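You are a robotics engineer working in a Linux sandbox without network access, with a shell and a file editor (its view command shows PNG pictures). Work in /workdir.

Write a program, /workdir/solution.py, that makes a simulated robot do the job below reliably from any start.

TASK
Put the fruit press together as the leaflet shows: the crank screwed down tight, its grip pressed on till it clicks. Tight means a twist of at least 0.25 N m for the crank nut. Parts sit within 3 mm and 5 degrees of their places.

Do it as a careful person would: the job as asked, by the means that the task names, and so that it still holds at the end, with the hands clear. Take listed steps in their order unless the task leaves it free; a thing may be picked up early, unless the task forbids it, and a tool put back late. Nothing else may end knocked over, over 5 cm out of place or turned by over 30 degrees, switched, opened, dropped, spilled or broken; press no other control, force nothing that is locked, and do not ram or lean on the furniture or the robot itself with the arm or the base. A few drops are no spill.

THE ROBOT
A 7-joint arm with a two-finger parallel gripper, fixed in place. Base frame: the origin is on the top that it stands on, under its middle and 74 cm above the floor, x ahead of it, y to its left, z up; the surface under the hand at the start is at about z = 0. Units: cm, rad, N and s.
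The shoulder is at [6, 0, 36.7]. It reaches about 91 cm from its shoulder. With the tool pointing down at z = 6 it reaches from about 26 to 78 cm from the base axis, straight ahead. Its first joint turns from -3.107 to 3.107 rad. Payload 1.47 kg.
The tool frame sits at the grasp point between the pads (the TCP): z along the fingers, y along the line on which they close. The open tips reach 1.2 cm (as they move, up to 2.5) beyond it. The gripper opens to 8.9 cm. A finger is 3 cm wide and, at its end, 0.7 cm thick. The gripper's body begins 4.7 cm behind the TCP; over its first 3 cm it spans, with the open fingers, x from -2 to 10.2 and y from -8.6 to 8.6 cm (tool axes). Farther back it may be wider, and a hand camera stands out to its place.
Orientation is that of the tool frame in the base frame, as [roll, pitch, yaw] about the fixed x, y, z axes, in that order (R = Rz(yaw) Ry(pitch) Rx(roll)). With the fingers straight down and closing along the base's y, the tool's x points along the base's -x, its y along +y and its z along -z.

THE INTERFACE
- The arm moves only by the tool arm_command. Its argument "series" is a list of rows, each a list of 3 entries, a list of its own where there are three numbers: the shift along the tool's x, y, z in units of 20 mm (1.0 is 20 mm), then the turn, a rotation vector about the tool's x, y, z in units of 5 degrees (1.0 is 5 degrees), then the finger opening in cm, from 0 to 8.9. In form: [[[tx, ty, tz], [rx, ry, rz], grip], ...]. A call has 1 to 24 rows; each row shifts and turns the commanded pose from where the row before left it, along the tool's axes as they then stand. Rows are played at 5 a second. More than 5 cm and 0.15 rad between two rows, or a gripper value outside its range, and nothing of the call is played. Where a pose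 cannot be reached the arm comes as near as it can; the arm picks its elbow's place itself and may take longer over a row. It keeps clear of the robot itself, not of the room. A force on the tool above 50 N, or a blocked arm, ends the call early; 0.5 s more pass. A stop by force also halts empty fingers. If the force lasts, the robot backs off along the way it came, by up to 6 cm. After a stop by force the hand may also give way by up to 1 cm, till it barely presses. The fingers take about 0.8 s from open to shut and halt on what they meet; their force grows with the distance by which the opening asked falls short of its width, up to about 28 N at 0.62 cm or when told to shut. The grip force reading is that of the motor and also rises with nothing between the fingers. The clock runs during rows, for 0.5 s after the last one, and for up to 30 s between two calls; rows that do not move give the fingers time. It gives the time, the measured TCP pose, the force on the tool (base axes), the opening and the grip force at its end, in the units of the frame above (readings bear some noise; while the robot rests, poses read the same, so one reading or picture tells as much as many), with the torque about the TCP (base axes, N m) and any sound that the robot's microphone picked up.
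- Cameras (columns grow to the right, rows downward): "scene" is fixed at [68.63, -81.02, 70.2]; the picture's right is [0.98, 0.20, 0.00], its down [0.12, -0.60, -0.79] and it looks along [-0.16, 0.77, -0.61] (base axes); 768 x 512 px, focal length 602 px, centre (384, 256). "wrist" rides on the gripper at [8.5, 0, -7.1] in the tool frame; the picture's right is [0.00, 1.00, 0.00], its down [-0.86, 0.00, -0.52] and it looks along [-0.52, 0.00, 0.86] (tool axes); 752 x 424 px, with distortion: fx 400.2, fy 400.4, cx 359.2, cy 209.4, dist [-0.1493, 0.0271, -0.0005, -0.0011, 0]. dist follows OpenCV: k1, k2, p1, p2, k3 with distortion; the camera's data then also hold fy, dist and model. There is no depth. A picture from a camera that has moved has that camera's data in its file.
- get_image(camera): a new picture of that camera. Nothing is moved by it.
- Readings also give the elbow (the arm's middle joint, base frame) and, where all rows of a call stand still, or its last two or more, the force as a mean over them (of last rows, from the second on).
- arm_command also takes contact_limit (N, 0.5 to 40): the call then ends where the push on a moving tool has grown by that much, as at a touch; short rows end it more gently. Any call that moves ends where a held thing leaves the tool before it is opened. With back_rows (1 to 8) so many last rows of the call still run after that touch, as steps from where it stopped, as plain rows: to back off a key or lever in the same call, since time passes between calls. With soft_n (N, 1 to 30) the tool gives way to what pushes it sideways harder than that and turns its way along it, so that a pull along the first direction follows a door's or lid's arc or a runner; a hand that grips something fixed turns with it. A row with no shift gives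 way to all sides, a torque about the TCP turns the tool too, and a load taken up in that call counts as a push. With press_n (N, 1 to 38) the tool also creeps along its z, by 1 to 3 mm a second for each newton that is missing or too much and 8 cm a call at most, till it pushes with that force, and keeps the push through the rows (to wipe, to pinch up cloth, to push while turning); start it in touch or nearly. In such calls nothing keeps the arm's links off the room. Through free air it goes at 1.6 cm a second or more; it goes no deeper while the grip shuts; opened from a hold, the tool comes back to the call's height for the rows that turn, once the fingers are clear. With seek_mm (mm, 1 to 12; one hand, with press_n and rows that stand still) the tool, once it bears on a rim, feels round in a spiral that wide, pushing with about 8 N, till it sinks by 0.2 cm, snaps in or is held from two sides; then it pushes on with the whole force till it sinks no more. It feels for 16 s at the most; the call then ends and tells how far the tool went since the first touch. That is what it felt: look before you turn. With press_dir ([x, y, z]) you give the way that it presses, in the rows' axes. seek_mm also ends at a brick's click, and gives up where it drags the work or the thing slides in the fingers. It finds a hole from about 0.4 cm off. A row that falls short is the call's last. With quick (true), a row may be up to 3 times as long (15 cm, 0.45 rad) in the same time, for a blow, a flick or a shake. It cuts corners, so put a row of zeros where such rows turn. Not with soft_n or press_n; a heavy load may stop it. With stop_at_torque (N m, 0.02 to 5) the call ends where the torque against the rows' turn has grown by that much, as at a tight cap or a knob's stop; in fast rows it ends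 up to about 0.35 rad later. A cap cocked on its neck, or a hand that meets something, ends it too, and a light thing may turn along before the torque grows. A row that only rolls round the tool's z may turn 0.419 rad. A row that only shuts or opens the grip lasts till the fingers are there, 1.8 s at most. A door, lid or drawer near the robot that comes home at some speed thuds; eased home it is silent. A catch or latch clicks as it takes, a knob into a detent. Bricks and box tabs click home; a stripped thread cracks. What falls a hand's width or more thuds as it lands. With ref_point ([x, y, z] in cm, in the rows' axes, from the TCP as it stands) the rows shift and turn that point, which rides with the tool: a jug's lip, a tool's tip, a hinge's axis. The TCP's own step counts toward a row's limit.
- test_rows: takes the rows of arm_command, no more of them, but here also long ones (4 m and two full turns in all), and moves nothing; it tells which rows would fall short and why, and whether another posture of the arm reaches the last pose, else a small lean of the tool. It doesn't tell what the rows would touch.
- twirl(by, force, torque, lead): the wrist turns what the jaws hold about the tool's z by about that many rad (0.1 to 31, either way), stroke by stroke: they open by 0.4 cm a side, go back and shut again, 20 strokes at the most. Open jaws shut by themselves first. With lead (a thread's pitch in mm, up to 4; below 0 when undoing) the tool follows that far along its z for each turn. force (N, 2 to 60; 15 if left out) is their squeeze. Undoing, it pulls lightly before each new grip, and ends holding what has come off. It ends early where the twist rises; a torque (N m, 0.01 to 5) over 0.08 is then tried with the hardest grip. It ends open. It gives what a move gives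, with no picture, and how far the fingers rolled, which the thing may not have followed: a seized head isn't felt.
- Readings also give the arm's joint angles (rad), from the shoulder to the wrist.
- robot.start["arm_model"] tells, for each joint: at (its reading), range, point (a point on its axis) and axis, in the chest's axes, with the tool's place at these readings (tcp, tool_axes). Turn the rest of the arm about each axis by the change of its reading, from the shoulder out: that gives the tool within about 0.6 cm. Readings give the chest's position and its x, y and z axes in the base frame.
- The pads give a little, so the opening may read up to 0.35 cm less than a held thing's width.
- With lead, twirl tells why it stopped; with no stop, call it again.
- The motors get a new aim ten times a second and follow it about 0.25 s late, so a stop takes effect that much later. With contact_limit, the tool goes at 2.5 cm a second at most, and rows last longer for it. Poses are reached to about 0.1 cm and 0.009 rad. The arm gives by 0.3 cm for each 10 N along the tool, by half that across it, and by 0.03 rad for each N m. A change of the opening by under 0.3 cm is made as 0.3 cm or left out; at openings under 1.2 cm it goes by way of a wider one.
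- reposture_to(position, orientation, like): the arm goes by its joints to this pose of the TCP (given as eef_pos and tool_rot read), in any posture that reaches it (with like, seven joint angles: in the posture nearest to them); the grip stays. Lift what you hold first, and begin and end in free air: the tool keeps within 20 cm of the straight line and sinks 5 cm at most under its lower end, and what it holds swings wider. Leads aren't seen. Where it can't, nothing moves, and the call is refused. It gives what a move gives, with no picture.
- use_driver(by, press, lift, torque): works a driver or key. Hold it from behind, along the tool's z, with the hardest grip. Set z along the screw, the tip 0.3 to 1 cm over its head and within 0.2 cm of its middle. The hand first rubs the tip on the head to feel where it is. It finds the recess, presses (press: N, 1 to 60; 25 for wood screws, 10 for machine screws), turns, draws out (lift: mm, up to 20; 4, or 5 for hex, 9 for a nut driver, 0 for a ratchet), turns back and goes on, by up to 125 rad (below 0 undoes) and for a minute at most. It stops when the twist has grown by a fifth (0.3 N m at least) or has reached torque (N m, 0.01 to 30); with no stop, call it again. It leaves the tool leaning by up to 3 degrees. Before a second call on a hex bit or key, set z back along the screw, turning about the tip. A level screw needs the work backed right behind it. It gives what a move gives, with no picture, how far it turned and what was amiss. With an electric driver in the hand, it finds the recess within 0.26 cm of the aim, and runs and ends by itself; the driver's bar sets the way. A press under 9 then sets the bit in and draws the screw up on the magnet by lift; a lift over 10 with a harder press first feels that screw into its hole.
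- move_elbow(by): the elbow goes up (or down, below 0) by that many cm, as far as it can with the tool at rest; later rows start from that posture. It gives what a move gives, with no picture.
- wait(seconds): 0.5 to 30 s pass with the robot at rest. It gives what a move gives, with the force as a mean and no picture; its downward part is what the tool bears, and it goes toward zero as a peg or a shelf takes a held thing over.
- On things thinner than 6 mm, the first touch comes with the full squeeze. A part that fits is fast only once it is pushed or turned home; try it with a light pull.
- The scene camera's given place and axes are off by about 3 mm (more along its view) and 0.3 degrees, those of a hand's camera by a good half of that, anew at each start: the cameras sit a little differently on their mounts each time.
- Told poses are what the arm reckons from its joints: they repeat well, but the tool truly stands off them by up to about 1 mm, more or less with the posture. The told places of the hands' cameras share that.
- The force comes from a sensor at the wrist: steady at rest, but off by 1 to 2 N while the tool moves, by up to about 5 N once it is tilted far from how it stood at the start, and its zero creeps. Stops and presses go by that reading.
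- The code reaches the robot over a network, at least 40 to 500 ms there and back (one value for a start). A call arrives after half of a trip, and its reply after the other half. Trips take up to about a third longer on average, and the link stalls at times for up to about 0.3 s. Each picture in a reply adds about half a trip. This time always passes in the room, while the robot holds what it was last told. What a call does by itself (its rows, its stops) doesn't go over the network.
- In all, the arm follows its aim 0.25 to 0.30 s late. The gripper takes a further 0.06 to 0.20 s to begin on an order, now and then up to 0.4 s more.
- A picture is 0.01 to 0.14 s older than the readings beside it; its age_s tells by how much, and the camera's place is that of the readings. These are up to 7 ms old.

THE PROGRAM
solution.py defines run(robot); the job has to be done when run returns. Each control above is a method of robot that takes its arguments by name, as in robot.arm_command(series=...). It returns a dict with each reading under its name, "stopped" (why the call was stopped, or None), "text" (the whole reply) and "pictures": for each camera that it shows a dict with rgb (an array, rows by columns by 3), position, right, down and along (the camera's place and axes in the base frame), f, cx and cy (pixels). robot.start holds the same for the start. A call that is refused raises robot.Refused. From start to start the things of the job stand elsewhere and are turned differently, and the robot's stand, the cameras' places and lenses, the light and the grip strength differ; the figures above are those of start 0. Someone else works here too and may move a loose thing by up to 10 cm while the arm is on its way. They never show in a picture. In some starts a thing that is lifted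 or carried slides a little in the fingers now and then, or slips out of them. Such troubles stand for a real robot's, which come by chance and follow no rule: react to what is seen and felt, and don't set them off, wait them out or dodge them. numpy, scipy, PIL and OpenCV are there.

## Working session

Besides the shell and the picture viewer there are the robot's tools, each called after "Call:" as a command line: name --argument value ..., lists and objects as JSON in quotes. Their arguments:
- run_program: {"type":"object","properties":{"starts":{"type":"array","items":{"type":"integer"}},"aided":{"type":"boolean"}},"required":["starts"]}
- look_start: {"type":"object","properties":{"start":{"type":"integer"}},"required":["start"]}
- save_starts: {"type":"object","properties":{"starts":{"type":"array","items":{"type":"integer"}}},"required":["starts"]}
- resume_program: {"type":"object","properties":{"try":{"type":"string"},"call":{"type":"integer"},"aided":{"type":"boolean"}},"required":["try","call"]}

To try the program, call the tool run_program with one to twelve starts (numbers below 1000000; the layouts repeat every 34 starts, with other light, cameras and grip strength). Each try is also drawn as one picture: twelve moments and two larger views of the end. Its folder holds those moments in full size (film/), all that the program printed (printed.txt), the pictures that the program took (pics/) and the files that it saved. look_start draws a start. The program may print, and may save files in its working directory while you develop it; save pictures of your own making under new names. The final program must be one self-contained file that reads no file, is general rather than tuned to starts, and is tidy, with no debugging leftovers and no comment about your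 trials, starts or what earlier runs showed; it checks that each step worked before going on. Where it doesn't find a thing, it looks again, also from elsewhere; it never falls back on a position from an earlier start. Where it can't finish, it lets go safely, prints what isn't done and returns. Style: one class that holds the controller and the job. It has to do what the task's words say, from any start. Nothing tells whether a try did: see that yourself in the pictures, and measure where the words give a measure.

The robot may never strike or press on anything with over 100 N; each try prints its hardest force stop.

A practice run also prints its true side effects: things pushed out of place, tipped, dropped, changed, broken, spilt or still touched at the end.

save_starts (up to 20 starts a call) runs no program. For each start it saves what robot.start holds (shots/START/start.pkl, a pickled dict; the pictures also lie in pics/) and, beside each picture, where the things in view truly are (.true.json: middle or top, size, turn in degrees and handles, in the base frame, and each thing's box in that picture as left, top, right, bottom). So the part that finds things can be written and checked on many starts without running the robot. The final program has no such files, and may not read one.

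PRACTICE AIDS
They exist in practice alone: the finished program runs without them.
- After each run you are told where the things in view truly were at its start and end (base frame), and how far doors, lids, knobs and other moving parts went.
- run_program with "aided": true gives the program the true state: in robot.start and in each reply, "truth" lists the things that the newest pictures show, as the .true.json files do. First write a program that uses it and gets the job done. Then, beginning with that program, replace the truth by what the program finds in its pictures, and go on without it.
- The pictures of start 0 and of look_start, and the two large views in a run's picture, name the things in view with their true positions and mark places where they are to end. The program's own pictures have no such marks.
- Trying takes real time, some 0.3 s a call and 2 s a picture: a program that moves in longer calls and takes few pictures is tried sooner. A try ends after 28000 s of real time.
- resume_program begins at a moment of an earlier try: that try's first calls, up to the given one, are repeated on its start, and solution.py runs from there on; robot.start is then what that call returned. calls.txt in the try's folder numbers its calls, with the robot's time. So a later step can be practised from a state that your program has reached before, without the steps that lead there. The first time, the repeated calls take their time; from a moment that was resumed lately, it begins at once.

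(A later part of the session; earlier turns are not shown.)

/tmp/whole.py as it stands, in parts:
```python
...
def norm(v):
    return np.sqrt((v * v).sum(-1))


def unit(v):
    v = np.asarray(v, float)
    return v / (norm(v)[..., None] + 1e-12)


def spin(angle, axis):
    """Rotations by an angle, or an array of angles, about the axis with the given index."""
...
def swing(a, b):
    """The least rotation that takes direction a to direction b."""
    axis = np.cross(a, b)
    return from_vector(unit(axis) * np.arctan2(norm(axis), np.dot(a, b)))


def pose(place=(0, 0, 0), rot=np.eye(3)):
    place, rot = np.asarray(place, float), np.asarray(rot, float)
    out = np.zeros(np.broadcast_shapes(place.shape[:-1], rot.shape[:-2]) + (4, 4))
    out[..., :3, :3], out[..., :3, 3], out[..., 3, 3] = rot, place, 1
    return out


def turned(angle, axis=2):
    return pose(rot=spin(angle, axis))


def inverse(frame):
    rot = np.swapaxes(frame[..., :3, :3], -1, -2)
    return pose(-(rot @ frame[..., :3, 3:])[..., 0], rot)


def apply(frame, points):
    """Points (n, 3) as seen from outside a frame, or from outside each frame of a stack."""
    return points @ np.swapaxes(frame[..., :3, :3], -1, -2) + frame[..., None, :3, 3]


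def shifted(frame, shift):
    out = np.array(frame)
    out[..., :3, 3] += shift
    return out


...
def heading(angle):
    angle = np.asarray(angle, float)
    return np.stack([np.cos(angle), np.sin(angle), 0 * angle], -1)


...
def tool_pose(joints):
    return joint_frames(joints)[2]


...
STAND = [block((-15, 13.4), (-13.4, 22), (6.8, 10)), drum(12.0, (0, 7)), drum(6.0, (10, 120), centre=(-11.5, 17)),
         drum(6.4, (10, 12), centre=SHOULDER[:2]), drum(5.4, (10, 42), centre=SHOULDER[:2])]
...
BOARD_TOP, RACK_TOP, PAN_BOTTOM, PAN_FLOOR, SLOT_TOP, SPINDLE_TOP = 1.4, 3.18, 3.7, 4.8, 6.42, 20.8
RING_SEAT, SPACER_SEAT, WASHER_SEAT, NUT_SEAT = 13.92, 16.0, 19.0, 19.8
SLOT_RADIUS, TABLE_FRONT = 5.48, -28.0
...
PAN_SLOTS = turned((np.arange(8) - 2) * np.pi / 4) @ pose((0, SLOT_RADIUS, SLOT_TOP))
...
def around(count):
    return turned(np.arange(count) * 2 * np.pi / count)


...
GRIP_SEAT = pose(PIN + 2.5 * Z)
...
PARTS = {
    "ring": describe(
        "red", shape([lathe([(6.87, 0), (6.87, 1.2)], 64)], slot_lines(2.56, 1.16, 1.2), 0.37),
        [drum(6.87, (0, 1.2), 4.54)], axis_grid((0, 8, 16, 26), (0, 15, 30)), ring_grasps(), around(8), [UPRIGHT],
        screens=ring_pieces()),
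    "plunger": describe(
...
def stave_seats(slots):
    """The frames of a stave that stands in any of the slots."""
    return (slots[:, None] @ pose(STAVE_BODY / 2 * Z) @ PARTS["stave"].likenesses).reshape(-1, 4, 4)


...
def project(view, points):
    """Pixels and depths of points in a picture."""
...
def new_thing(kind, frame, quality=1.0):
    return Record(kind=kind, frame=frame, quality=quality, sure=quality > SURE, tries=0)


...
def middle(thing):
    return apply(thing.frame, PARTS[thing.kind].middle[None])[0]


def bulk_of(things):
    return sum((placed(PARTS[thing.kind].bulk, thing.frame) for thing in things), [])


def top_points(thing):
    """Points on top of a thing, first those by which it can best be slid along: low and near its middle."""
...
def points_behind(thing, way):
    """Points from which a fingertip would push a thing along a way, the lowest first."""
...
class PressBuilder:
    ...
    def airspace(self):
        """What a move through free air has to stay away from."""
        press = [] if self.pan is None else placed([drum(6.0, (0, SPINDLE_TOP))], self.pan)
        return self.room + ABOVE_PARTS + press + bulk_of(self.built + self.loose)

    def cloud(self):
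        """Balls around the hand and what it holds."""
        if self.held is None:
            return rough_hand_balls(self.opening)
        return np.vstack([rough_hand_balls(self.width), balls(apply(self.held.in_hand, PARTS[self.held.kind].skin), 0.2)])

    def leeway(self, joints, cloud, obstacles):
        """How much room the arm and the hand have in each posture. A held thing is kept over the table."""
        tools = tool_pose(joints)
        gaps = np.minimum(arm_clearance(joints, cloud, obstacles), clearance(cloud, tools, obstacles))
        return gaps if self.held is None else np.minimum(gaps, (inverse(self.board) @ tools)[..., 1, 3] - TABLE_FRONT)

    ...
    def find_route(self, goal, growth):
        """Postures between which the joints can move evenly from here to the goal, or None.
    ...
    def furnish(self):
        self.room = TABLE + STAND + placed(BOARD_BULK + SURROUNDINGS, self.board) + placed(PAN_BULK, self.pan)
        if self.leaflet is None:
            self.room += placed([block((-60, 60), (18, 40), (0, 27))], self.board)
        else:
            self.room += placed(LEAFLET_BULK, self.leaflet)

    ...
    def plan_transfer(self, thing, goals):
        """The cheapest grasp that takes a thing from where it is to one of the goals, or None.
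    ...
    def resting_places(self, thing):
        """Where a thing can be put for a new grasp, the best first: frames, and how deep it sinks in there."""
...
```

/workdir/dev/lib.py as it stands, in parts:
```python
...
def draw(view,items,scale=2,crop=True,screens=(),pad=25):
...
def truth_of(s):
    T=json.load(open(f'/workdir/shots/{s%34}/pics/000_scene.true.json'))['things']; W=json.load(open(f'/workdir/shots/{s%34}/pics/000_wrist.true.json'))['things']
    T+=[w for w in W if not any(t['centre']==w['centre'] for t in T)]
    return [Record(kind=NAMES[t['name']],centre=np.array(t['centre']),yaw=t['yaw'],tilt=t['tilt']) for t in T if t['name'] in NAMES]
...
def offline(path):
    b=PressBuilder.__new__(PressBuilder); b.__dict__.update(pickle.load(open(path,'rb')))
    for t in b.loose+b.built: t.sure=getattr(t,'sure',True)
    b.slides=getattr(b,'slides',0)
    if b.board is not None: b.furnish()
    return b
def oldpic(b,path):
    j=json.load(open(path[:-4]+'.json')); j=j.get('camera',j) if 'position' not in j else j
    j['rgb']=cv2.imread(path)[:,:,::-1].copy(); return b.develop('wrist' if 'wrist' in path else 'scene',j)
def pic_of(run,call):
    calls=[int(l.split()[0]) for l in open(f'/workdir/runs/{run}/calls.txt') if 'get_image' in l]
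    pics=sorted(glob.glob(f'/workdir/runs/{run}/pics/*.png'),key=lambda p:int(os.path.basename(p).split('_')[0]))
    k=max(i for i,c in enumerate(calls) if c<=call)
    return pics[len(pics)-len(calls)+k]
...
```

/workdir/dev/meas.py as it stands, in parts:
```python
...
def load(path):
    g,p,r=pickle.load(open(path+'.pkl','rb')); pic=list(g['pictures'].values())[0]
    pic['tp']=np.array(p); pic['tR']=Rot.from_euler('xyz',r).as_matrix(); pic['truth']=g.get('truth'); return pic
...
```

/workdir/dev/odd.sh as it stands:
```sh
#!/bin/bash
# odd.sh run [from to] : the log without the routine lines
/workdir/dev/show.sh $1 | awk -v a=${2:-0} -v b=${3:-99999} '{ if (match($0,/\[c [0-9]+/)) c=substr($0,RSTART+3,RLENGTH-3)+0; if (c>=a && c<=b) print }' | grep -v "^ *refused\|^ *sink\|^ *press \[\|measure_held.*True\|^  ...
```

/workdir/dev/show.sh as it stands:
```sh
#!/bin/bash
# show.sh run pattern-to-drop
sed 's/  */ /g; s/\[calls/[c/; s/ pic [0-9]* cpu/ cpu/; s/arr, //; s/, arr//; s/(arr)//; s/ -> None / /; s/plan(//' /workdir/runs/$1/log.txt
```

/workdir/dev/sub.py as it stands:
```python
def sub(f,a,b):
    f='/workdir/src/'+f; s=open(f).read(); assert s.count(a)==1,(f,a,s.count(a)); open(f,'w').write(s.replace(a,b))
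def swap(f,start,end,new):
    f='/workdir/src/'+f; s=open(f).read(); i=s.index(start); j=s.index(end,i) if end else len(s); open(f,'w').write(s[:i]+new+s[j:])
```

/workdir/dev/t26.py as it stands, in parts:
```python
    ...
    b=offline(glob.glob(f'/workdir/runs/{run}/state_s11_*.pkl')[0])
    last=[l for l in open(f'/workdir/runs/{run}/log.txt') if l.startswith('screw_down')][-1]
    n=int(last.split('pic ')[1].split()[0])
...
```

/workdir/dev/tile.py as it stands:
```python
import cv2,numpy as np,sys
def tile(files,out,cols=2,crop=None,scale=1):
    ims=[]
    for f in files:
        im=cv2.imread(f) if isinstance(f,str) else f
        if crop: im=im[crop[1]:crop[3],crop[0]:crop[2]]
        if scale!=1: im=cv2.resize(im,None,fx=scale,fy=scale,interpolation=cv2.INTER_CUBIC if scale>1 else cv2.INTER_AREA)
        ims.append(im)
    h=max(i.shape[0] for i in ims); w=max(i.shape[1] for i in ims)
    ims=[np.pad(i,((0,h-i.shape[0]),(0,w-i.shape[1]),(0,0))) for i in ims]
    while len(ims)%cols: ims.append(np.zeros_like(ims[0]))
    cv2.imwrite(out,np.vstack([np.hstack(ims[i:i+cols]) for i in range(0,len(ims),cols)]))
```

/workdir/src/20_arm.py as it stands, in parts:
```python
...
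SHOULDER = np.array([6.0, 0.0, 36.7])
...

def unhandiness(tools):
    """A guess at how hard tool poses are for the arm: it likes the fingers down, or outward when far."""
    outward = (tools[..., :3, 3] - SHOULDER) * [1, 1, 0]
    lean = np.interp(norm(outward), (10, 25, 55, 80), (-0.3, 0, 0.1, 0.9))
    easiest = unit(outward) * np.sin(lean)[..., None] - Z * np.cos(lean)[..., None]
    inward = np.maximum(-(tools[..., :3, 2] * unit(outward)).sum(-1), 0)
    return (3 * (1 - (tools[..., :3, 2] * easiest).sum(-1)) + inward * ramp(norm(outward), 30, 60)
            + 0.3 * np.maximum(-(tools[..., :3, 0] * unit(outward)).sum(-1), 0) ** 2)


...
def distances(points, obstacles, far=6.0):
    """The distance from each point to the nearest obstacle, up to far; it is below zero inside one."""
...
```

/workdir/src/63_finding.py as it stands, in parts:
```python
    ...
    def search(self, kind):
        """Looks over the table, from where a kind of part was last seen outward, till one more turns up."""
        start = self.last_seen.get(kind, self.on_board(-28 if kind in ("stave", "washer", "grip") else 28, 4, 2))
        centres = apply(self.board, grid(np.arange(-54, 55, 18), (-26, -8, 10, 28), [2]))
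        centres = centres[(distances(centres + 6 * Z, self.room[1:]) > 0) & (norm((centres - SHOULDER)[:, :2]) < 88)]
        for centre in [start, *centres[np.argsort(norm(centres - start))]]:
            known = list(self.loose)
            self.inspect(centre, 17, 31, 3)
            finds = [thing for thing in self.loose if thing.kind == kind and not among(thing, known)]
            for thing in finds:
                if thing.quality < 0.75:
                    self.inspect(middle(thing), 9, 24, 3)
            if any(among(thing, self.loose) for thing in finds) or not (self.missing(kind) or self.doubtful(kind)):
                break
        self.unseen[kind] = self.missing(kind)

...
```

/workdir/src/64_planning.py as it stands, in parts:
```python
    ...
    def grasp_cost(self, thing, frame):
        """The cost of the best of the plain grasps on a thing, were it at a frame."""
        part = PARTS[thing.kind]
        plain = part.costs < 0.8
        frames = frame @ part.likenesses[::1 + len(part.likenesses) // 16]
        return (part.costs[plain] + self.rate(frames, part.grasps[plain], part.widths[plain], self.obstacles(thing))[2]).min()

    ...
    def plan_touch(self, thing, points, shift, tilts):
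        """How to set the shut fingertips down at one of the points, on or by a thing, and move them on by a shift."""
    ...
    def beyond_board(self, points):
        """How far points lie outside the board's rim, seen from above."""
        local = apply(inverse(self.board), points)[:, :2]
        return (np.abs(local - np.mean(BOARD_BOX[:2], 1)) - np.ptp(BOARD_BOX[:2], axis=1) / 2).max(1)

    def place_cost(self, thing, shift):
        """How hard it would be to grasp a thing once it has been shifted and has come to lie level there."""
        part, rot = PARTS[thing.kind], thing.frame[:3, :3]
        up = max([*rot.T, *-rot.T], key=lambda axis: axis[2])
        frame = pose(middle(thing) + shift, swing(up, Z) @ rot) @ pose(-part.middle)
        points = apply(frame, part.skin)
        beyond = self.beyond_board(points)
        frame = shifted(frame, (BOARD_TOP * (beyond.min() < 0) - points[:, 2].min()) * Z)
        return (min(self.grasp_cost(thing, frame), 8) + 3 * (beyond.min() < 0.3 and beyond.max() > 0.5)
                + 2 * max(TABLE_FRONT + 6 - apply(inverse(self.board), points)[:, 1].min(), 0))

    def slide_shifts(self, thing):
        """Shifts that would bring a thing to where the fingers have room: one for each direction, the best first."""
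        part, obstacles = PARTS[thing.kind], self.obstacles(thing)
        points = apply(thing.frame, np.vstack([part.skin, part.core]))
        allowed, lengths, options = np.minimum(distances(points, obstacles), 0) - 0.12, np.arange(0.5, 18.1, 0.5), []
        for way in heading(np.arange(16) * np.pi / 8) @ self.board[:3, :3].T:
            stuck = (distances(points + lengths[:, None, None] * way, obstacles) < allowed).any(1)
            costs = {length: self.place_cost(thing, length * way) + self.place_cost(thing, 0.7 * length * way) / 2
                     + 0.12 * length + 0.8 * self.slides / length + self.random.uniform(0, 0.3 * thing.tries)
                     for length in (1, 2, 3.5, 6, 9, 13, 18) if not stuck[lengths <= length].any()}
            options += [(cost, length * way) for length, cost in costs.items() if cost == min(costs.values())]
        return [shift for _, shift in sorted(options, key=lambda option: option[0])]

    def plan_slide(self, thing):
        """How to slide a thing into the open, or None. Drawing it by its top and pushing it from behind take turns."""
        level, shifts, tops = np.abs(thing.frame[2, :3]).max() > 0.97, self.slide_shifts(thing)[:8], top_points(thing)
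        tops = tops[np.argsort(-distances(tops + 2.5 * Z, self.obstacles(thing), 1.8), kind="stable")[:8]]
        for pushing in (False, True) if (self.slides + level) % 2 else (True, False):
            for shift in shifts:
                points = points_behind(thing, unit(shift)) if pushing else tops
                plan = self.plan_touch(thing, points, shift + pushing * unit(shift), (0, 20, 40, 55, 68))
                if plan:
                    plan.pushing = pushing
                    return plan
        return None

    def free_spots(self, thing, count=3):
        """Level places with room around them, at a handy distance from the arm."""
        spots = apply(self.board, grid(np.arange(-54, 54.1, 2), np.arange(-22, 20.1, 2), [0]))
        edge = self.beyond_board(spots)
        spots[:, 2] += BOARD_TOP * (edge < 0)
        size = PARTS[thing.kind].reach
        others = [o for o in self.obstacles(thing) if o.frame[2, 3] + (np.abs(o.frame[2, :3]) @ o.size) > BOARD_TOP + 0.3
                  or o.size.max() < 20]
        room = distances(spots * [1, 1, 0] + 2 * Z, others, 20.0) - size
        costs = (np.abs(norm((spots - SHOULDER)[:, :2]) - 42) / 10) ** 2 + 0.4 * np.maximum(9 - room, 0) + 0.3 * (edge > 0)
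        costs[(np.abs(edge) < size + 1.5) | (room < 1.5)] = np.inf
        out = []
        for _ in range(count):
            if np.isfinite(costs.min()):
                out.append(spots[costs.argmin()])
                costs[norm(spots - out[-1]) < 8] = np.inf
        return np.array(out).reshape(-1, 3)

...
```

```bash
cd /workdir && python3 - <<'E'
exec(open('/workdir/dev/sub.py').read())
swap('64_planning.py','    def place_cost(self, thing, shift):','    def free_spots','''    def place_cost(self, thing, shift):
        """How hard it would be to grasp a thing once it has been shifted and has come to lie level there."""
        part, rot = PARTS[thing.kind], thing.frame[:3, :3]
        up = max([*rot.T, *-rot.T], key=lambda axis: axis[2])
        frame = pose(middle(thing) + shift, swing(up, Z) @ rot) @ pose(-part.middle)
        points = apply(frame, part.skin)
        beyond = self.beyond_board(points)
        frame = shifted(frame, (BOARD_TOP * (beyond.min() < 0) - points[:, 2].min()) * Z)
        return (min(self.grasp_cost(thing, frame), 8) + 3 * (beyond.min() < 0.3 and beyond.max() > 0.5)
                + 2 * max(TABLE_FRONT + 6 - apply(inverse(self.board), points)[:, 1].min(), 0)
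                + 0.2 * max(radius_of(middle(thing) + shift) - 68, 0))

    def slide_shifts(self, thing):
        """Shifts that would bring a thing to where the fingers have room, with their costs: one for each direction.
        None of them takes it toward the end of the arm's reach."""
        part, obstacles = PARTS[thing.kind], self.obstacles(thing)
        points, farthest = apply(thing.frame, np.vstack([part.skin, part.core])), max(radius_of(middle(thing)) + 0.3, 77)
        allowed, lengths, options = np.minimum(distances(points, obstacles), 0) - 0.12, np.arange(0.5, 18.1, 0.5), []
        for way in heading(np.arange(16) * np.pi / 8) @ self.board[:3, :3].T:
            stuck = (distances(points + lengths[:, None, None] * way, obstacles) < allowed).any(1)
            stuck |= radius_of(middle(thing) + lengths[:, None] * way) > farthest
            costs = {length: self.place_cost(thing, length * way) + self.place_cost(thing, 0.7 * length * way) / 2
                     + 0.12 * length + 0.8 * self.slides / length + self.random.uniform(0, 0.3 * thing.tries)
                     for length in (1, 2, 3.5, 6, 9, 13, 18) if not stuck[lengths <= length].any()}
            options += [(cost, length * way) for length, cost in costs.items() if cost == min(costs.values())]
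        return options

    def plan_slide(self, thing):
        """How to slide a thing into the open, or None. Drawing it by its top and pushing it from behind are favoured
        in turns, and the more so the more slides have come to nothing."""
        level, tops = np.abs(thing.frame[2, :3]).max() > 0.97, top_points(thing)
        tops = tops[np.argsort(-distances(tops + 2.5 * Z, self.obstacles(thing), 1.8), kind="stable")[:8]]
        options = [(cost + (2 + self.slides) * ((self.slides + level) % 2 == pushing), pushing, shift)
                   for cost, shift in self.slide_shifts(thing) for pushing in (False, True)]
        for _, pushing, shift in sorted(options, key=lambda option: option[0])[:20]:
            points = points_behind(thing, unit(shift)) if pushing else tops
            plan = self.plan_touch(thing, points, shift + pushing * unit(shift), (0, 20, 40, 55, 68))
            if plan:
                plan.pushing = pushing
                return plan
        return None

''')
sub('20_arm.py','''def unhandiness(tools):''','''def radius_of(points):
    """How far points lie from the shoulder, seen from above."""
    return norm((points - SHOULDER)[..., :2])


def unhandiness(tools):''')
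sub('64_planning.py','np.abs(norm((spots - SHOULDER)[:, :2]) - 42)','np.abs(radius_of(spots) - 42)')
sub('63_finding.py','(norm((centres - SHOULDER)[:, :2]) < 88)','(radius_of(centres) < 88)')
E
cat dev/t20.py; python3 - <<'E'
exec(open('/workdir/dev/lib.py').read())
out=[]
for s in range(34):
    for t in truth_of(s): out.append((radius_of(t.centre),s,t.kind))
print([(round(r),s,k) for r,s,k in sorted(out)[-25:]])
E
```

```text
exec(open('/workdir/dev/lib.py').read())
def test(path,kind,near,seats):
    b=offline(glob.glob('/workdir/runs/'+path)[0]); t=min((t for t in b.loose if t.kind==kind),key=lambda t:norm(apply(inverse(b.board),middle(t)[None])[0][:2]-near)); t.tries=0
    t0=time.time(); print(path,onb(b,t))
    p=next((p for p in (b.plan_transfer(t,q) for q,_ in b.resting_places(t)) if p),None); print('  away',p and (p.grasp,round(p.cost,1),round(angle_between(p.pick.tool[:3,2],-Z)/DEG)),round(time.time()-t0,1))
    for b.slides in (0,1):
        t0=time.time(); p=b.plan_slide(t); print('  slide',p and (p.pushing,round(angle_between(p.tool[:3,2],-Z)/DEG),p.shift@b.board[:3,:3],(inverse(b.board)@p.tool@pose(2.4*Z))[:3,3]),round(time.time()-t0,1))
test('030_start4/state_c_stave_387.pkl','stave',[-30,18],None)
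test('030_start4/state_c_stave_466.pkl','stave',[-30,18],None)
test('030_start8/state_c_stave_75*.pkl','stave',[-25,-10],None)
test('030_start9/state_s7_*.pkl','washer',[-25,-10],None)
test('030_start9/state_end*.pkl','washer',[-25,-10],None)
test('030_start17/state_end*.pkl','nut',[-25,-10],None)
[(76, 28, 'spacer'), (77, 6, 'stave'), (77, 28, 'plunger'), (78, 14, 'plunger'), (78, 14, 'spacer'), (79, 18, 'plunger'), (79, 21, 'plunger'), (80, 2, 'plunger'), (80, 9, 'plunger'), (80, 33, 'plunger'), (81, 13, 'plunger'), (81, 16, 'plunger'), (81, 10, 'stave'), (81, 8, 'plunger'), (81, 30, 'stave'), (81, 5, 'plunger'), (82, 12, 'spacer'), (82, 16, 'spacer'), (82, 15, 'plunger'), (82, 23, 'plunger'), (82, 19, 'plunger'), (83, 10, 'stave'), (83, 10, 'stave'), (84, 15, 'spacer'), (85, 12, 'plunger')]
```

```bash
cd /workdir && cat > dev/t27.py <<'E'
exec(open('/workdir/dev/lib.py').read())
kind=sys.argv[1]; N=int(sys.argv[2]); lo,hi=float(sys.argv[3]),float(sys.argv[4]); rng=np.random.default_rng(2); part=PARTS[kind]
step={'stave':3,'ring':4,'plunger':5,'spacer':6,'washer':7,'nut':8,'grip':9}[kind]
B=[offline(glob.glob(f'/workdir/runs/{s}/state_s{step}_*.pkl')[0]) for s in ('039_start31','039_start28','039_start29','039_start32','037_start10','037_start12')]
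def stance():
    return part.stances[rng.integers(len(part.stances))] if kind in('nut','spacer') else part.stances[-1]
def settle(b,f):
    pts=apply(f,part.skin); return shifted(f,(BOARD_TOP*(b.beyond_board(pts).min()<0)+.02-pts[:,2].min())*Z)
res=[]; t0=time.time()
while len(res)<N:
    b=B[rng.integers(6)]; b.loose=[]; b.furnish(); b.slides=0
    x,y=rng.uniform(-52,52),rng.uniform(-22,26)
    edge=max(abs(x)-42,abs(y-2.5)-16)
    f=settle(b,b.board@pose((x,y,0))@turned(rng.uniform(0,7))@stance())
    pts=apply(f,np.vstack([part.skin,part.core]))
    if not lo<radius_of(f[:3,3])<hi or distances(pts,b.room+bulk_of(b.built)).min()<-.05: continue
    t=new_thing(kind,f); b.loose=[t]
    seats={'grip':lambda:b.part('nut').frame@GRIP_SEAT@around(24),'stave':lambda:b.pan@stave_seats(PAN_SLOTS[5:6]),'ring':lambda:b.pan@pose(RING_SEAT*Z)@around(8),
      'nut':lambda:b.pan@pose(SPINDLE_TOP*Z)@around(24)}.get(kind,lambda:b.pan@pose({'plunger':PAN_FLOOR,'spacer':SPACER_SEAT,'washer':WASHER_SEAT}[kind]*Z)@around(24))()
    story=['(%.0f %.0f) r%.0f'%(x,y,radius_of(middle(t)))]
    for k in range(4):
        r='direct' if b.plan_transfer(t,seats) else 'away' if any(b.plan_transfer(t,p) for p,_ in b.resting_places(t)) else None
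        if r: break
        p=b.plan_slide(t); t.tries+=1
        if not p: r='NONE'; break
        b.slides+=1; t.frame=settle(b,shifted(t.frame,p.shift-p.pushing*unit(p.shift))); story.append('%s%s r%.0f'%('push' if p.pushing else 'draw',(p.shift@b.board[:3,:3])[:2].round(),radius_of(middle(t))))
    res.append(r or 'LOOP')
    if len(story)>1 or r=='NONE': print(res[-1],*story,flush=True)
print(kind,{k:res.count(k) for k in set(res)},round(time.time()-t0))
E
(timeout 560 python3 dev/t27.py stave 40 70 87 > /tmp/o1.txt 2>&1 &) ; timeout 500 python3 dev/t20.py 2>&1 | tail -30; sleep 45; cat /tmp/o1.txt
```

```text
030_start4/state_c_stave_387.pkl stave[-30.7  17.8   1.8] t89 q0.86
  away None 0.1
  slide (False, 0, array([0., 6., 0.]), array([-30.593,  17.664,   2.371])) 3.2
  slide (True, 0, array([-19.,   0.,   0.]), array([-24.352,  17.684,   1.811])) 4.4
030_start4/state_c_stave_466.pkl stave[-27.2  20.9   1.3] t90 q0.94
  away None 0.1
  slide (True, 0, array([-1.722,  4.157,  0.   ]), array([-25.978,  17.833,   1.878])) 2.4
  slide (False, 20, array([-1.339,  3.234,  0.   ]), array([-27.221,  22.599,   2.267])) 2.7
030_start8/state_c_stave_75*.pkl stave[-25.7 -10.4   1.9] t90 q0.81
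  away None 0.1
  slide (False, 20, array([0., 2., 0.]), array([-26.342, -11.576,   2.927])) 5.2
  slide (True, 40, array([1.722, 4.157, 0.   ]), array([-27.701, -14.008,   2.618])) 4.1
030_start9/state_s7_*.pkl washer[-21.4 -14.7   1.3] t30 q0.87
  away (np.int64(11), np.float64(5.3), 26) 0.8
  slide (True, 40, array([10., -0.,  0.]), array([-24.83 , -15.847,   1.407])) 2.8
  slide (False, 40, array([ 9., -0.,  0.]), array([-21.406, -16.311,   2.243])) 2.5
030_start9/state_end*.pkl washer[-18.8 -20.3   0.5] t1 q0.82
  away (np.int64(13), np.float64(7.3), 66) 0.5
  slide (False, 68, array([ 9., -0.,  0.]), array([-18.799, -19.785,   2.301])) 1.3
  slide (False, 68, array([ 9., -0.,  0.]), array([-18.799, -19.785,   2.301])) 1.9
030_start17/state_end*.pkl nut[ 66.1 -11.    1.3] t90 q0.72
  away None 0.0
  slide (False, 55, array([-18.,   0.,   0.]), array([ 65.729, -11.544,   3.044])) 0.4
  slide (False, 55, array([-18.,   0.,   0.]), array([ 65.729, -11.544,   3.044])) 0.7
direct (-41 -12) r77 draw[17.  7.] r63
away (45 14) r82 draw[-13. -13.] r64
NONE (-50 -7) r87
direct (41 -7) r83 draw[-18.   0.] r65
direct (-51 -13) r78 draw[6. 0.] r72
direct (-43 6) r76 draw[ -5. -12.] r77
away (44 3) r76 draw[-8. -3.] r67
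direct (33 8) r80 draw[-9. -9.] r68
away (46 -7) r75 draw[-1. -1.] r73 push[-0. -7.] r72
direct (31 5) r77 draw[-12.  -5.] r64
direct (29 7) r76 draw[ -0. -13.] r71
direct (35 14) r84 draw[ -7. -17.] r71
direct (46 -13) r85 draw[-6. -6.] r78
LOOP (45 -13) r85 draw[-1. -1.] r83 push[-0. -3.] r83 draw[0. 2.] r83 push[-0. -3.] r83
direct (32 13) r81 draw[ -7. -17.] r69
direct (39 -2) r82 draw[-17.  -7.] r64
direct (34 11) r81 draw[ -7. -17.] r68
away (38 19) r78 draw[-6. -6.] r69
stave {'NONE': 1, 'away': 11, 'direct': 27, 'LOOP': 1} 63
```

```bash
cd /workdir && dev/odd.sh 039_start32 | grep -v "^fit_part\|^ *take.*True\|^ *slide\|plan_transfer" | cut -c1-150 | head -90
```

```text
=== STEP 0 call 0 clock 0
=== STEP 1 call 33 clock 47.1
=== STEP 2 call 67 clock 111.3
 plan_slide(stave[-40.64 11.16 1.93] t90 q0.93) [c 105-104] 
 sight(stave[-40.28 11.09 2.88] t90 q0.56) [c 112-112] 
 take(stave g65 w3.3 c5.0 tilt 37/60 open 5.5/5.5)) -> False [c 105-112] 
 creep stop left 0.94 at [-13.54 -0.09 5.82] call 173 [-0.4 -0.2 -0.2] stopped in row 10: the force on the tool changed by as much as was asked; the c
 close_on(3.30) -> False [c 173-173] 
 take(stave g61 w3.3 c5.1 tilt 30/60 open 4.7/5.5)) -> False [c 161-175] 
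 TRAVEL FAILED 234 [ 0.01 0.56 1.32 2.51 1.55 -1.13 -0.35] [-0.06 0.78 1.44 2.99 1.61 -1.46 0.02] 
 take(stave g89 w3.3 c6.7 tilt 40/50 open 5.5/5.5)) -> False [c 228-234] 
 plan_slide(stave[-29.19 8.86 1.94] t90 q0.92) -> touch( tilt 0 shift [18. -0. 0.]) [c 242-241] 
 draw(touch( tilt 0 shift [18. -0. 0.])) -> [ 12.76 -12.61 -0.03] [c 242-253] 
 search(stave) [c 255-357] 
review() -> True [c 393-410] 
=== STEP 3 call 410 clock 727.3
 set_down(1.50) -> True [c 430-446] 
 seen_in False 1 [-0.04 0.15 -0.25] [-0.49 -0.16 0.23] q0.85
 plan_slide(stave[-25.13 17.22 1.93] t90 q0.81) -> touch( tilt 0 shift [-0. 9. 0.]) [c 545-544] 
 draw(touch( tilt 0 shift [-0. 9. 0.])) -> [ 6.37 6.22 -2.4 ] [c 545-555] 
 plan_slide(stave[-25.03 20.11 1.18] t90 q0.89) -> touch( tilt 20 shift [-4.24 4.24 0. ]) [c 567-566] 
 draw(touch( tilt 20 shift [-4.24 4.24 0. ])) -> [-0. 6.01 -1.76] [c 567-575] 
 plan_slide(stave[-12.93 0.19 1.96] t90 q0.84) -> touch( tilt 0 shift [-3.23 -1.34 0. ]) [c 590-589] 
 draw(touch( tilt 0 shift [-3.23 -1.34 0. ])) -> [-3.05 1.35 -0.02] [c 590-600] 
 plan_slide(stave[-25.05 20.04 1.25] t90 q0.91) -> touch( tilt 20 shift [-0. 6. 0.]) [c 614-613] 
 draw(touch( tilt 20 shift [-0. 6. 0.])) -> [ 4.21 4.23 -1.84] [c 614-622] 
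 plan_slide(stave[-25.09 20. 1.21] t90 q0.92) -> touch(PUSH tilt 0 shift [4.95 4.95 0. ]) [c 635-634] 
 push(touch(PUSH tilt 0 shift [4.95 4.95 0. ])) -> [ 6.39 0.1 -0.07] [c 635-643] 
 sight(stave[-24.96 20.25 1.06] t86 q0.65) [c 660-660] 
 take(stave g64 w3.3 c4.9 tilt 33/60 open 5.5/5.5)) -> False [c 657-660] 
 sight(stave[-25.04 20.19 1.16] t89 q0.71) [c 676-676] 
 take(stave g66 w3.3 c5.4 tilt 36/60 open 5.5/5.5)) -> False [c 673-676] 
 seen_in False 1 [-0.06 0.39 -0.02] [-1.51 -0.08 0.31] q0.80
 plan_slide(stave[-25.05 20.22 1.15] t90 q0.73) -> touch(PUSH tilt 0 shift [0. 4.5 0. ]) [c 745-744] 
 push(touch(PUSH tilt 0 shift [0. 4.5 0. ])) -> [ 2.84 2.73 -0.03] [c 745-753] 
 plan_slide(stave[-24.95 20.3 1.02] t89 q0.72) -> touch( tilt 20 shift [-2.3 5.54 0. ]) [c 767-766] 
 draw(touch( tilt 20 shift [-2.3 5.54 0. ])) -> [ 2.25 5.38 -0.74] [c 767-775] 
review() -> True [c 817-829] 
=== STEP 4 call 829 clock 1527.7
=== STEP 5 call 863 clock 1587.0
=== STEP 6 call 896 clock 1647.2
=== STEP 7 call 927 clock 1704.7
=== STEP 8 call 969 clock 1777.4
 plan_slide(nut[27.34 11.4 2.64] t91 q0.70) -> touch( tilt 20 shift [ 2.47 -2.47 0. ]) [c 978-977] 
 draw(touch( tilt 20 shift [ 2.47 -2.47 0. ])) -> [-0.02 -3.5 -0.25] [c 978-985] 
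 start_thread(False) -> True [c 1016-1023] 
 call 1122 arm_command {'stop_at_torque': 0.07} F [0.7 0.5 0.1] M [-0.05 0.1 -0.01] w 3.44 | stopped in row 21: the torque grew by the amount asked | 
 push_round(nut[ 1.73 0.86 22. ] t0 q1.00) -> True [c 1122-1123] 
 tighten(nut[ 1.77 -0.61 22.02] t0 q1.00) -> True [c 1129-1160] 
 twists [ 0. -0.02 0.08 0.1 0.14 0.19 0.16 0.14 0.11 0.08 0.08 -0.01 0.02 0.09 0.19 0.24 0.29 0.3 0.32 0.33 0.29 0.31 0.29 0.26 0.25 0.24 0.17 0.35 0.
screw_down() -> True [c 1035-1169] 
=== STEP 9 call 1169 clock 2194.6
 TRAVEL FAILED 1197 [-0.83 0.51 1.81 2.4 2.62 -1.09 -1.32] [-0.47 0.04 -0.23 2.48 -0.01 0.48 -1.48] 
 bring_over(0.80) [c 1195-1197] 
set_down(0.00) -> False [c 1195-1197] 
 bring_over(0.80) [c 1199-1198] 
 set_down(0.00) -> False [c 1199-1198] 
 set_down(0.00) -> True [c 1199-1211] 
put_grip [c 1239-1250] 
 call 1275 arm_command {'press_n': np.float64(14.899999999999999)} F [-2.8 0.8 14.3] M [-0.04 0.29 -0.01] w 0.0 | None | ['heard: snap']
press_on(grip[ 6.21 0.42 24.59] t0 q0.82, [47.13 -4.06 26.69], 38) [c 1264-1276] 
=== STEP 10 call 1291 clock 2400.1
 tighten(nut[ 1.69 -0.84 22.08] t0 q1.00) -> True [c 1299-1324] 
 twists [ 0. -0.03 0.12 0.16 0.13 0.09 0.02 0. 0.01 -0.06 0.19 0.27 0.29 0.38 0.37 0.34 0.32 0.32 0.3 0.3 0.24 0.23 0.4 0.4 0.51 0. ]
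screw_down() -> True [c 1292-1333] 
=== STEP 11 call 1333 clock 2463.1
review() -> True [c 1334-1344] 
=== STEP 12 call 1344 clock 2479.3
END 1345 2485.3 ['stave', 'stave', 'stave', 'stave', 'stave', 'stave', 'stave', 'stave', 'ring', 'plunger', 'spacer', 'washer', 'nut', 'grip']
```

```bash
cd /workdir && grep -h "twists" runs/039*/log.txt | awk '{printf "%d:%s ", NF-3, $(NF-1)}'; echo; grep -c refused runs/039*/log.txt | sed 's#runs/039_##; s#/log.txt##' | tr '\n' ' '; grep -h "leant\|blocked" runs/039*/log.txt | cut -c1-200; grep -h "TRAVEL" -B2 runs/039_start28/log.txt | cut -c1-170
```

```text
31:0.51 27:0.57 30:0. 24:0.52 32:0.3 24:0.58 28:0. 26:0.56 31:0. 27:0. 32:0. 26:0. 31:0. 25:0.57 
start26:5 start27:3 start28:3 start29:3 start30:0 start31:4 start32:9 start33:5 === STEP 0 call 0 clock 0
put_aside() -> None [calls 1-0 pic 0 cpu 0] 
 TRAVEL FAILED 1 [-1.85 -0.82  1.03  1.92  0.68  1.69  2.23] [-0.19 -0.48 -1.11  2.18 -0.36  1.18  2.02] 
 TRAVEL FAILED 1 [-1.85 -0.82  1.03  1.92  0.68  1.69  2.23] [ 0.33 -0.5  -1.27  1.98 -0.57  1.43  2.37] 
```

```bash
cd /workdir && grep -n "calls 5[4-9][0-9]\|calls 6[0-7][0-9]\|calls 7[3-9][0-9]" runs/039_start32/log.txt | grep "inspect\|touch(\|sight\|take" | cut -c1-150 | head -40; cat > /tmp/t.py <<'E'
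exec(open('/workdir/dev/lib.py').read())
run='039_start32'
ims=[]
for st,call in (('555',566),('575',589),('622',634),('753',766)):
    b=offline(sorted(glob.glob(f'/workdir/runs/{run}/state_c_stave_*.pkl'),key=lambda p:abs(int(p.split('_')[-1][:-4])-call-10))[0])
    t=new_thing('stave',b.board@pose((-25.05,20.1,1.2),spin(np.pi/2,1)))
    v=oldpic(b,pic_of(run,call)); px=project(v,middle(t)[None])[0][0]
    im=draw(v,[(PARTS['stave'].shape,x.frame) for x in b.loose if x.kind=='stave'],2,crop=False)
    x,y=np.clip(px*2,(300,200),(1504-300,848-200)).astype(int); ims.append(im[y-200:y+200,x-300:x+300])
cv2.imwrite('/workdir/dev/a.png',np.vstack([np.hstack(ims[:2]),np.hstack(ims[2:])]))
E
python3 /tmp/t.py
```

```text
192:  plan_slide(stave[-25.13  17.22   1.93] t90 q0.81) -> touch( tilt 0 shift [-0.  9.  0.]) [calls 545-544 pic 113 cpu 3] 
193:   touch(touch( tilt 0 shift [-0.  9.  0.])) -> [0.2 0.2 0.1] [calls 545-553 pic 113 cpu 0] 
196:  draw(touch( tilt 0 shift [-0.  9.  0.])) -> [ 6.37  6.22 -2.4 ] [calls 545-555 pic 113 cpu 0] 
199: inspect([43.16 36.19  1.93], 14, 25, 3) -> None [calls 557-566 pic 116 cpu 2] 
203:  plan_slide(stave[-25.03  20.11   1.18] t90 q0.89) -> touch( tilt 20 shift [-4.24  4.24  0.  ]) [calls 567-566 pic 116 cpu 2] 
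204:   touch(touch( tilt 20 shift [-4.24  4.24  0.  ])) -> [ 0.6  0.1 -0.2] [calls 567-573 pic 116 cpu 0] 
207:  draw(touch( tilt 20 shift [-4.24  4.24  0.  ])) -> [-0.    6.01 -1.76] [calls 567-575 pic 116 cpu 0] 
210: inspect([33.5   9.26  1.93], 14, 25, 3) -> None [calls 577-589 pic 119 cpu 2] 
211:  plan_slide(stave[-12.93   0.19   1.96] t90 q0.84) -> touch( tilt 0 shift [-3.23 -1.34  0.  ]) [calls 590-589 pic 119 cpu 7] 
212:   touch(touch( tilt 0 shift [-3.23 -1.34  0.  ])) -> [0.5 0.  0.2] [calls 590-598 pic 119 cpu 0] 
215:  draw(touch( tilt 0 shift [-3.23 -1.34  0.  ])) -> [-3.05  1.35 -0.02] [calls 590-600 pic 119 cpu 0] 
218: inspect([38.89 37.94  1.18], 14, 25, 3) -> None [calls 602-613 pic 122 cpu 2] 
222:  plan_slide(stave[-25.05  20.04   1.25] t90 q0.91) -> touch( tilt 20 shift [-0.  6.  0.]) [calls 614-613 pic 122 cpu 3] 
223:   touch(touch( tilt 20 shift [-0.  6.  0.])) -> [0.2 0.1 0. ] [calls 614-620 pic 122 cpu 0] 
226:  draw(touch( tilt 20 shift [-0.  6.  0.])) -> [ 4.21  4.23 -1.84] [calls 614-622 pic 122 cpu 0] 
229: inspect([43.04 36.13  1.24], 14, 25, 3) -> None [calls 624-634 pic 125 cpu 2] 
233:  plan_slide(stave[-25.09  20.     1.21] t90 q0.92) -> touch(PUSH tilt 0 shift [4.95 4.95 0.  ]) [calls 635-634 pic 125 cpu 3] 
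234:  push(touch(PUSH tilt 0 shift [4.95 4.95 0.  ])) -> [ 6.39  0.1  -0.07] [calls 635-643 pic 125 cpu 0] 
237: inspect([45.17 32.    1.21], 14, 25, 3) -> None [calls 645-656 pic 128 cpu 2] 
239:  sight(stave[-24.96  20.25   1.06] t86 q0.65) -> None [calls 660-660 pic 129 cpu 0] 
240: take(plan(stave g64 w3.3 c4.9 tilt 33/60 open 5.5/5.5)) -> False [calls 657-660 pic 129 cpu 0] 
242: inspect([39.04 31.99  1.06], 14, 25, 3) -> None [calls 661-672 pic 132 cpu 3] 
244:  sight(stave[-25.04  20.19   1.16] t89 q0.71) -> None [calls 676-676 pic 133 cpu 0] 
245: take(plan(stave g66 w3.3 c5.4 tilt 36/60 open 5.5/5.5)) -> False [calls 673-676 pic 133 cpu 0] 
247: inspect([30.36 10.64  1.96], 14, 25, 3) -> None [calls 677-690 pic 136 cpu 3] 
266: inspect([38.95 32.    1.16], 14, 25, 3) -> None [calls 733-744 pic 146 cpu 2] 
267:  plan_slide(stave[-25.05  20.22   1.15] t90 q0.73) -> touch(PUSH tilt 0 shift [0.  4.5 0. ]) [calls 745-744 pic 146 cpu 2] 
268:  push(touch(PUSH tilt 0 shift [0.  4.5 0. ])) -> [ 2.84  2.73 -0.03] [calls 745-753 pic 146 cpu 0] 
271: inspect([41.8  34.76  1.15], 14, 25, 3) -> None [calls 755-766 pic 149 cpu 2] 
275:  plan_slide(stave[-24.95  20.3    1.02] t89 q0.72) -> touch( tilt 20 shift [-2.3   5.54  0.  ]) [calls 767-766 pic 149 cpu 3] 
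276:   touch(touch( tilt 20 shift [-2.3   5.54  0.  ])) -> [-0.1  0.1 -0.1] [calls 767-773 pic 149 cpu 0] 
279:  draw(touch( tilt 20 shift [-2.3   5.54  0.  ])) -> [ 2.25  5.38 -0.74] [calls 767-775 pic 149 cpu 0] 
282: inspect([41.33 37.39  1.02], 14, 25, 3) -> None [calls 777-788 pic 152 cpu 2] 
284:  sight(stave[-27.14  25.5    0.56] t90 q0.87) -> [-0.04 -0.01 -0.13] [calls 795-795 pic 153 cpu 0] 
287: take(plan(stave g57 w3.3 c3.3 tilt 30/60 open 5.5/5.5)) -> True [calls 789-801 pic 154 cpu 0] 
```

View /workdir/dev/a.png

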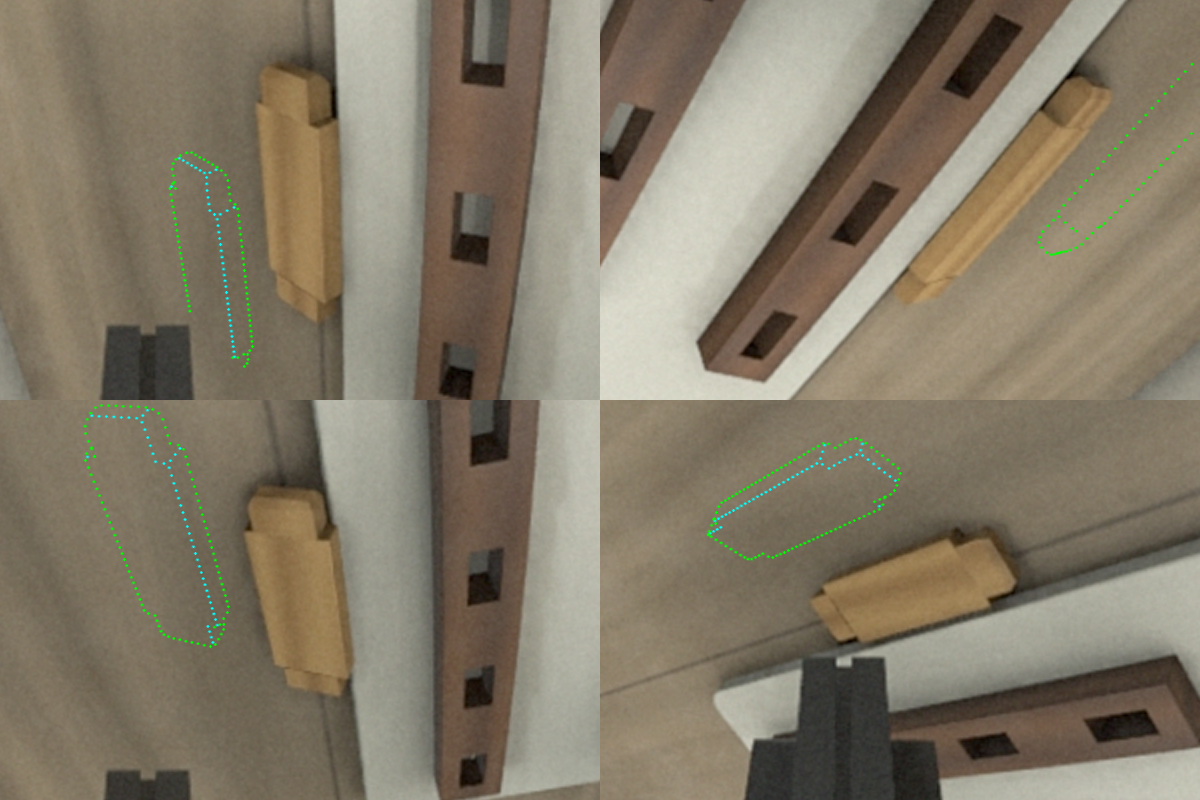

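```bash
cd /workdir && python3 - <<'E'
exec(open('/workdir/dev/sub.py').read())
sub('64_planning.py','''        return (min(self.grasp_cost(thing, frame), 8) + 3 * (beyond.min() < 0.3 and beyond.max() > 0.5)
''','''        on_rim = beyond.min() < 0.3 and beyond.max() > 0.5
        over_rim = beyond.max() > 0.5 and self.beyond_board(middle(thing)[None])[0] < 0
        return (min(self.grasp_cost(thing, frame), 8) + 3 * on_rim + 2 * over_rim
''')
E
cat > /tmp/t.py <<'E'
exec(open('/workdir/dev/lib.py').read())
b=offline('/workdir/runs/039_start28/state_s0_0.pkl')
b.joints=np.array([-1.85,-0.82,1.03,1.92,0.68,1.69,2.23]); b.tool=b.aim=tool_pose(b.joints); print(b.tool[:3,3])
cl,ob=b.cloud(),b.airspace()
for g in ([-0.19,-0.48,-1.11,2.18,-0.36,1.18,2.02],[0.33,-0.5,-1.27,1.98,-0.57,1.43,2.37]):
    g=np.array(g); print(b.leeway(np.linspace(b.joints,g,15),cl,ob).round(1))
    for k in range(3):
        t=time.time(); r=b.find_route(g,2.0); print(r and np.round(r,1),round(time.time()-t,1))
        t=time.time(); r=b.find_route(g,.4); print(r and np.round(r,1),round(time.time()-t,1))
for s in range(34):
    d=pickle.load(open(f'/workdir/shots/{s}/start.pkl','rb')); j=np.array(d['joint angles']); print(s,j[:2].round(1),round(float(b.leeway(j[None],cl,STAND)[0]),1),end=' | ')
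E
python3 /tmp/t.py
```

```text
[ 44.822 -11.577  44.081]
[ 3.9  0.1 -3.  -5.2 -6.6 -7.2 -7.  -6.1 -4.5 -2.3 -0.8  0.7  2.5  3.8  4.5]
None 0.1
[[-1.6 -0.6  1.   2.1  0.2  1.9  1.9]
 [-1.1  0.2  1.4  2.1  0.8  1.4  2. ]
 [-0.6  0.4  0.6  1.6 -0.   0.7  1.6]
 [-0.9  0.4 -0.8  1.4 -0.3  2.1  1. ]
 [-1.4  1.  -1.6  1.8 -0.7  1.3  1.2]
 [-0.2 -0.5 -1.1  2.2 -0.4  1.2  2. ]] 0.1
[[-1.9 -0.7  0.6  2.5 -0.1  0.8  2.3]
 [-1.2 -0.1 -0.4  2.4  0.1  0.1  2.6]
 [-0.2 -0.5 -1.1  2.2 -0.4  1.2  2. ]] 0.1
[[-1.9 -0.7  0.5  2.6  0.2  1.3  1.6]
 [-2.4 -1.  -0.2  2.8  0.1  0.9  1.5]
 [-1.   0.1  0.2  2.2  1.   2.   1.4]
 [-0.  -0.7 -0.5  2.6 -0.3  1.1  1.9]
 [-0.2 -0.5 -1.1  2.2 -0.4  1.2  2. ]] 0.1
[[-1.6 -0.8  0.5  2.7 -0.5  0.9  2.4]
 [-0.7  0.1 -1.3  2.3  0.3 -0.3  1.6]
 [-0.2 -0.5 -1.1  2.2 -0.4  1.2  2. ]] 0.1
[[-1.6 -0.9  0.4  2.7  0.7  1.4  2.8]
 [-1.1  0.3 -0.8  2.4  1.3  2.4  2.6]
 [-0.2 -0.5 -1.1  2.2 -0.4  1.2  2. ]] 0.1
[ 3.9 -0.5 -4.2 -7.  -8.9 -9.8 -9.9 -9.2 -7.7 -5.5 -2.8  0.3  3.3  3.9  4.5]
None 0.1
[[-1.5 -0.6  0.5  2.5  1.9  2.3  2.2]
 [-1.1 -0.1 -1.2  2.3  0.9  1.8  1.6]
 [ 0.3 -0.5 -1.3  2.  -0.6  1.4  2.4]] 0.1
[[-1.7 -0.7  0.8  2.5  0.   1.6  2.1]
 [-0.7  0.2  0.3  2.1  0.5  2.4  2.3]
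 [ 0.1 -0.9 -0.8  2.8  0.5  1.2  2. ]
 [ 0.3 -0.5 -1.3  2.  -0.6  1.4  2.4]] 0.1
[[-1.6 -0.5  0.7  2.5  0.1  1.4  2.4]
 [-0.7  0.2 -1.   2.5 -1.7  2.   2.1]
 [ 0.3 -0.5 -1.3  2.  -0.6  1.4  2.4]] 0.1
[[-1.5 -0.5  0.6  2.4  0.3  1.8  2.7]
 [-0.5 -0.3 -0.1  2.8  1.6  1.6  2.8]
 [ 0.3 -0.5 -1.3  2.  -0.6  1.4  2.4]] 0.1
None 0.1
0 [ 1.2 -0.6] 6.0 | 1 [-1.8 -0.9] 6.0 | 2 [ 0.9 -0.2] 6.0 | 3 [ 1.6 -0.7] 5.9 | 4 [ 1.5 -0.6] 6.0 | 5 [-0.6  0.1] 6.0 | 6 [-1.  -0.2] 6.0 | 7 [ 1.8 -1. ] 6.0 | 8 [-0.9 -0. ] 6.0 | 9 [-1.8 -0.9] 6.0 | 10 [-0.8 -0.3] 6.0 | 11 [ 1.6 -0.6] 6.0 | 12 [ 1.3 -0.3] 6.0 | 13 [ 1.5 -0.7] 6.0 | 14 [ 1.3 -0.9] 6.0 | 15 [-1.  -0.4] 4.8 | 16 [ 0.6 -0. ] 6.0 | 17 [-1.3 -0.3] 6.0 | 18 [ 0.8 -0.4] 6.0 | 19 [ 1.5 -0.7] 6.0 | 20 [ 0.9 -0.1] 6.0 | 21 [ 1.6 -0.7] 6.0 | 22 [-0.9 -0.5] -0.2 | 23 [ 1.6 -0.6] 6.0 | 24 [-0.7 -0.2] 6.0 | 25 [0.7 0. ] 6.0 | 26 [-1.4 -0.1] 6.0 | 27 [ 1.3 -0.3] 6.0 | 28 [-1.8 -0.9] 6.0 | 29 [-1.  -0.5] 1.2 | 30 [1.2 0. ] 6.0 | 31 [ 1.6 -0.8] 5.9 | 32 [0.7 0.1] 6.0 | 33 [-1.5 -0. ] 6.0 | 
```

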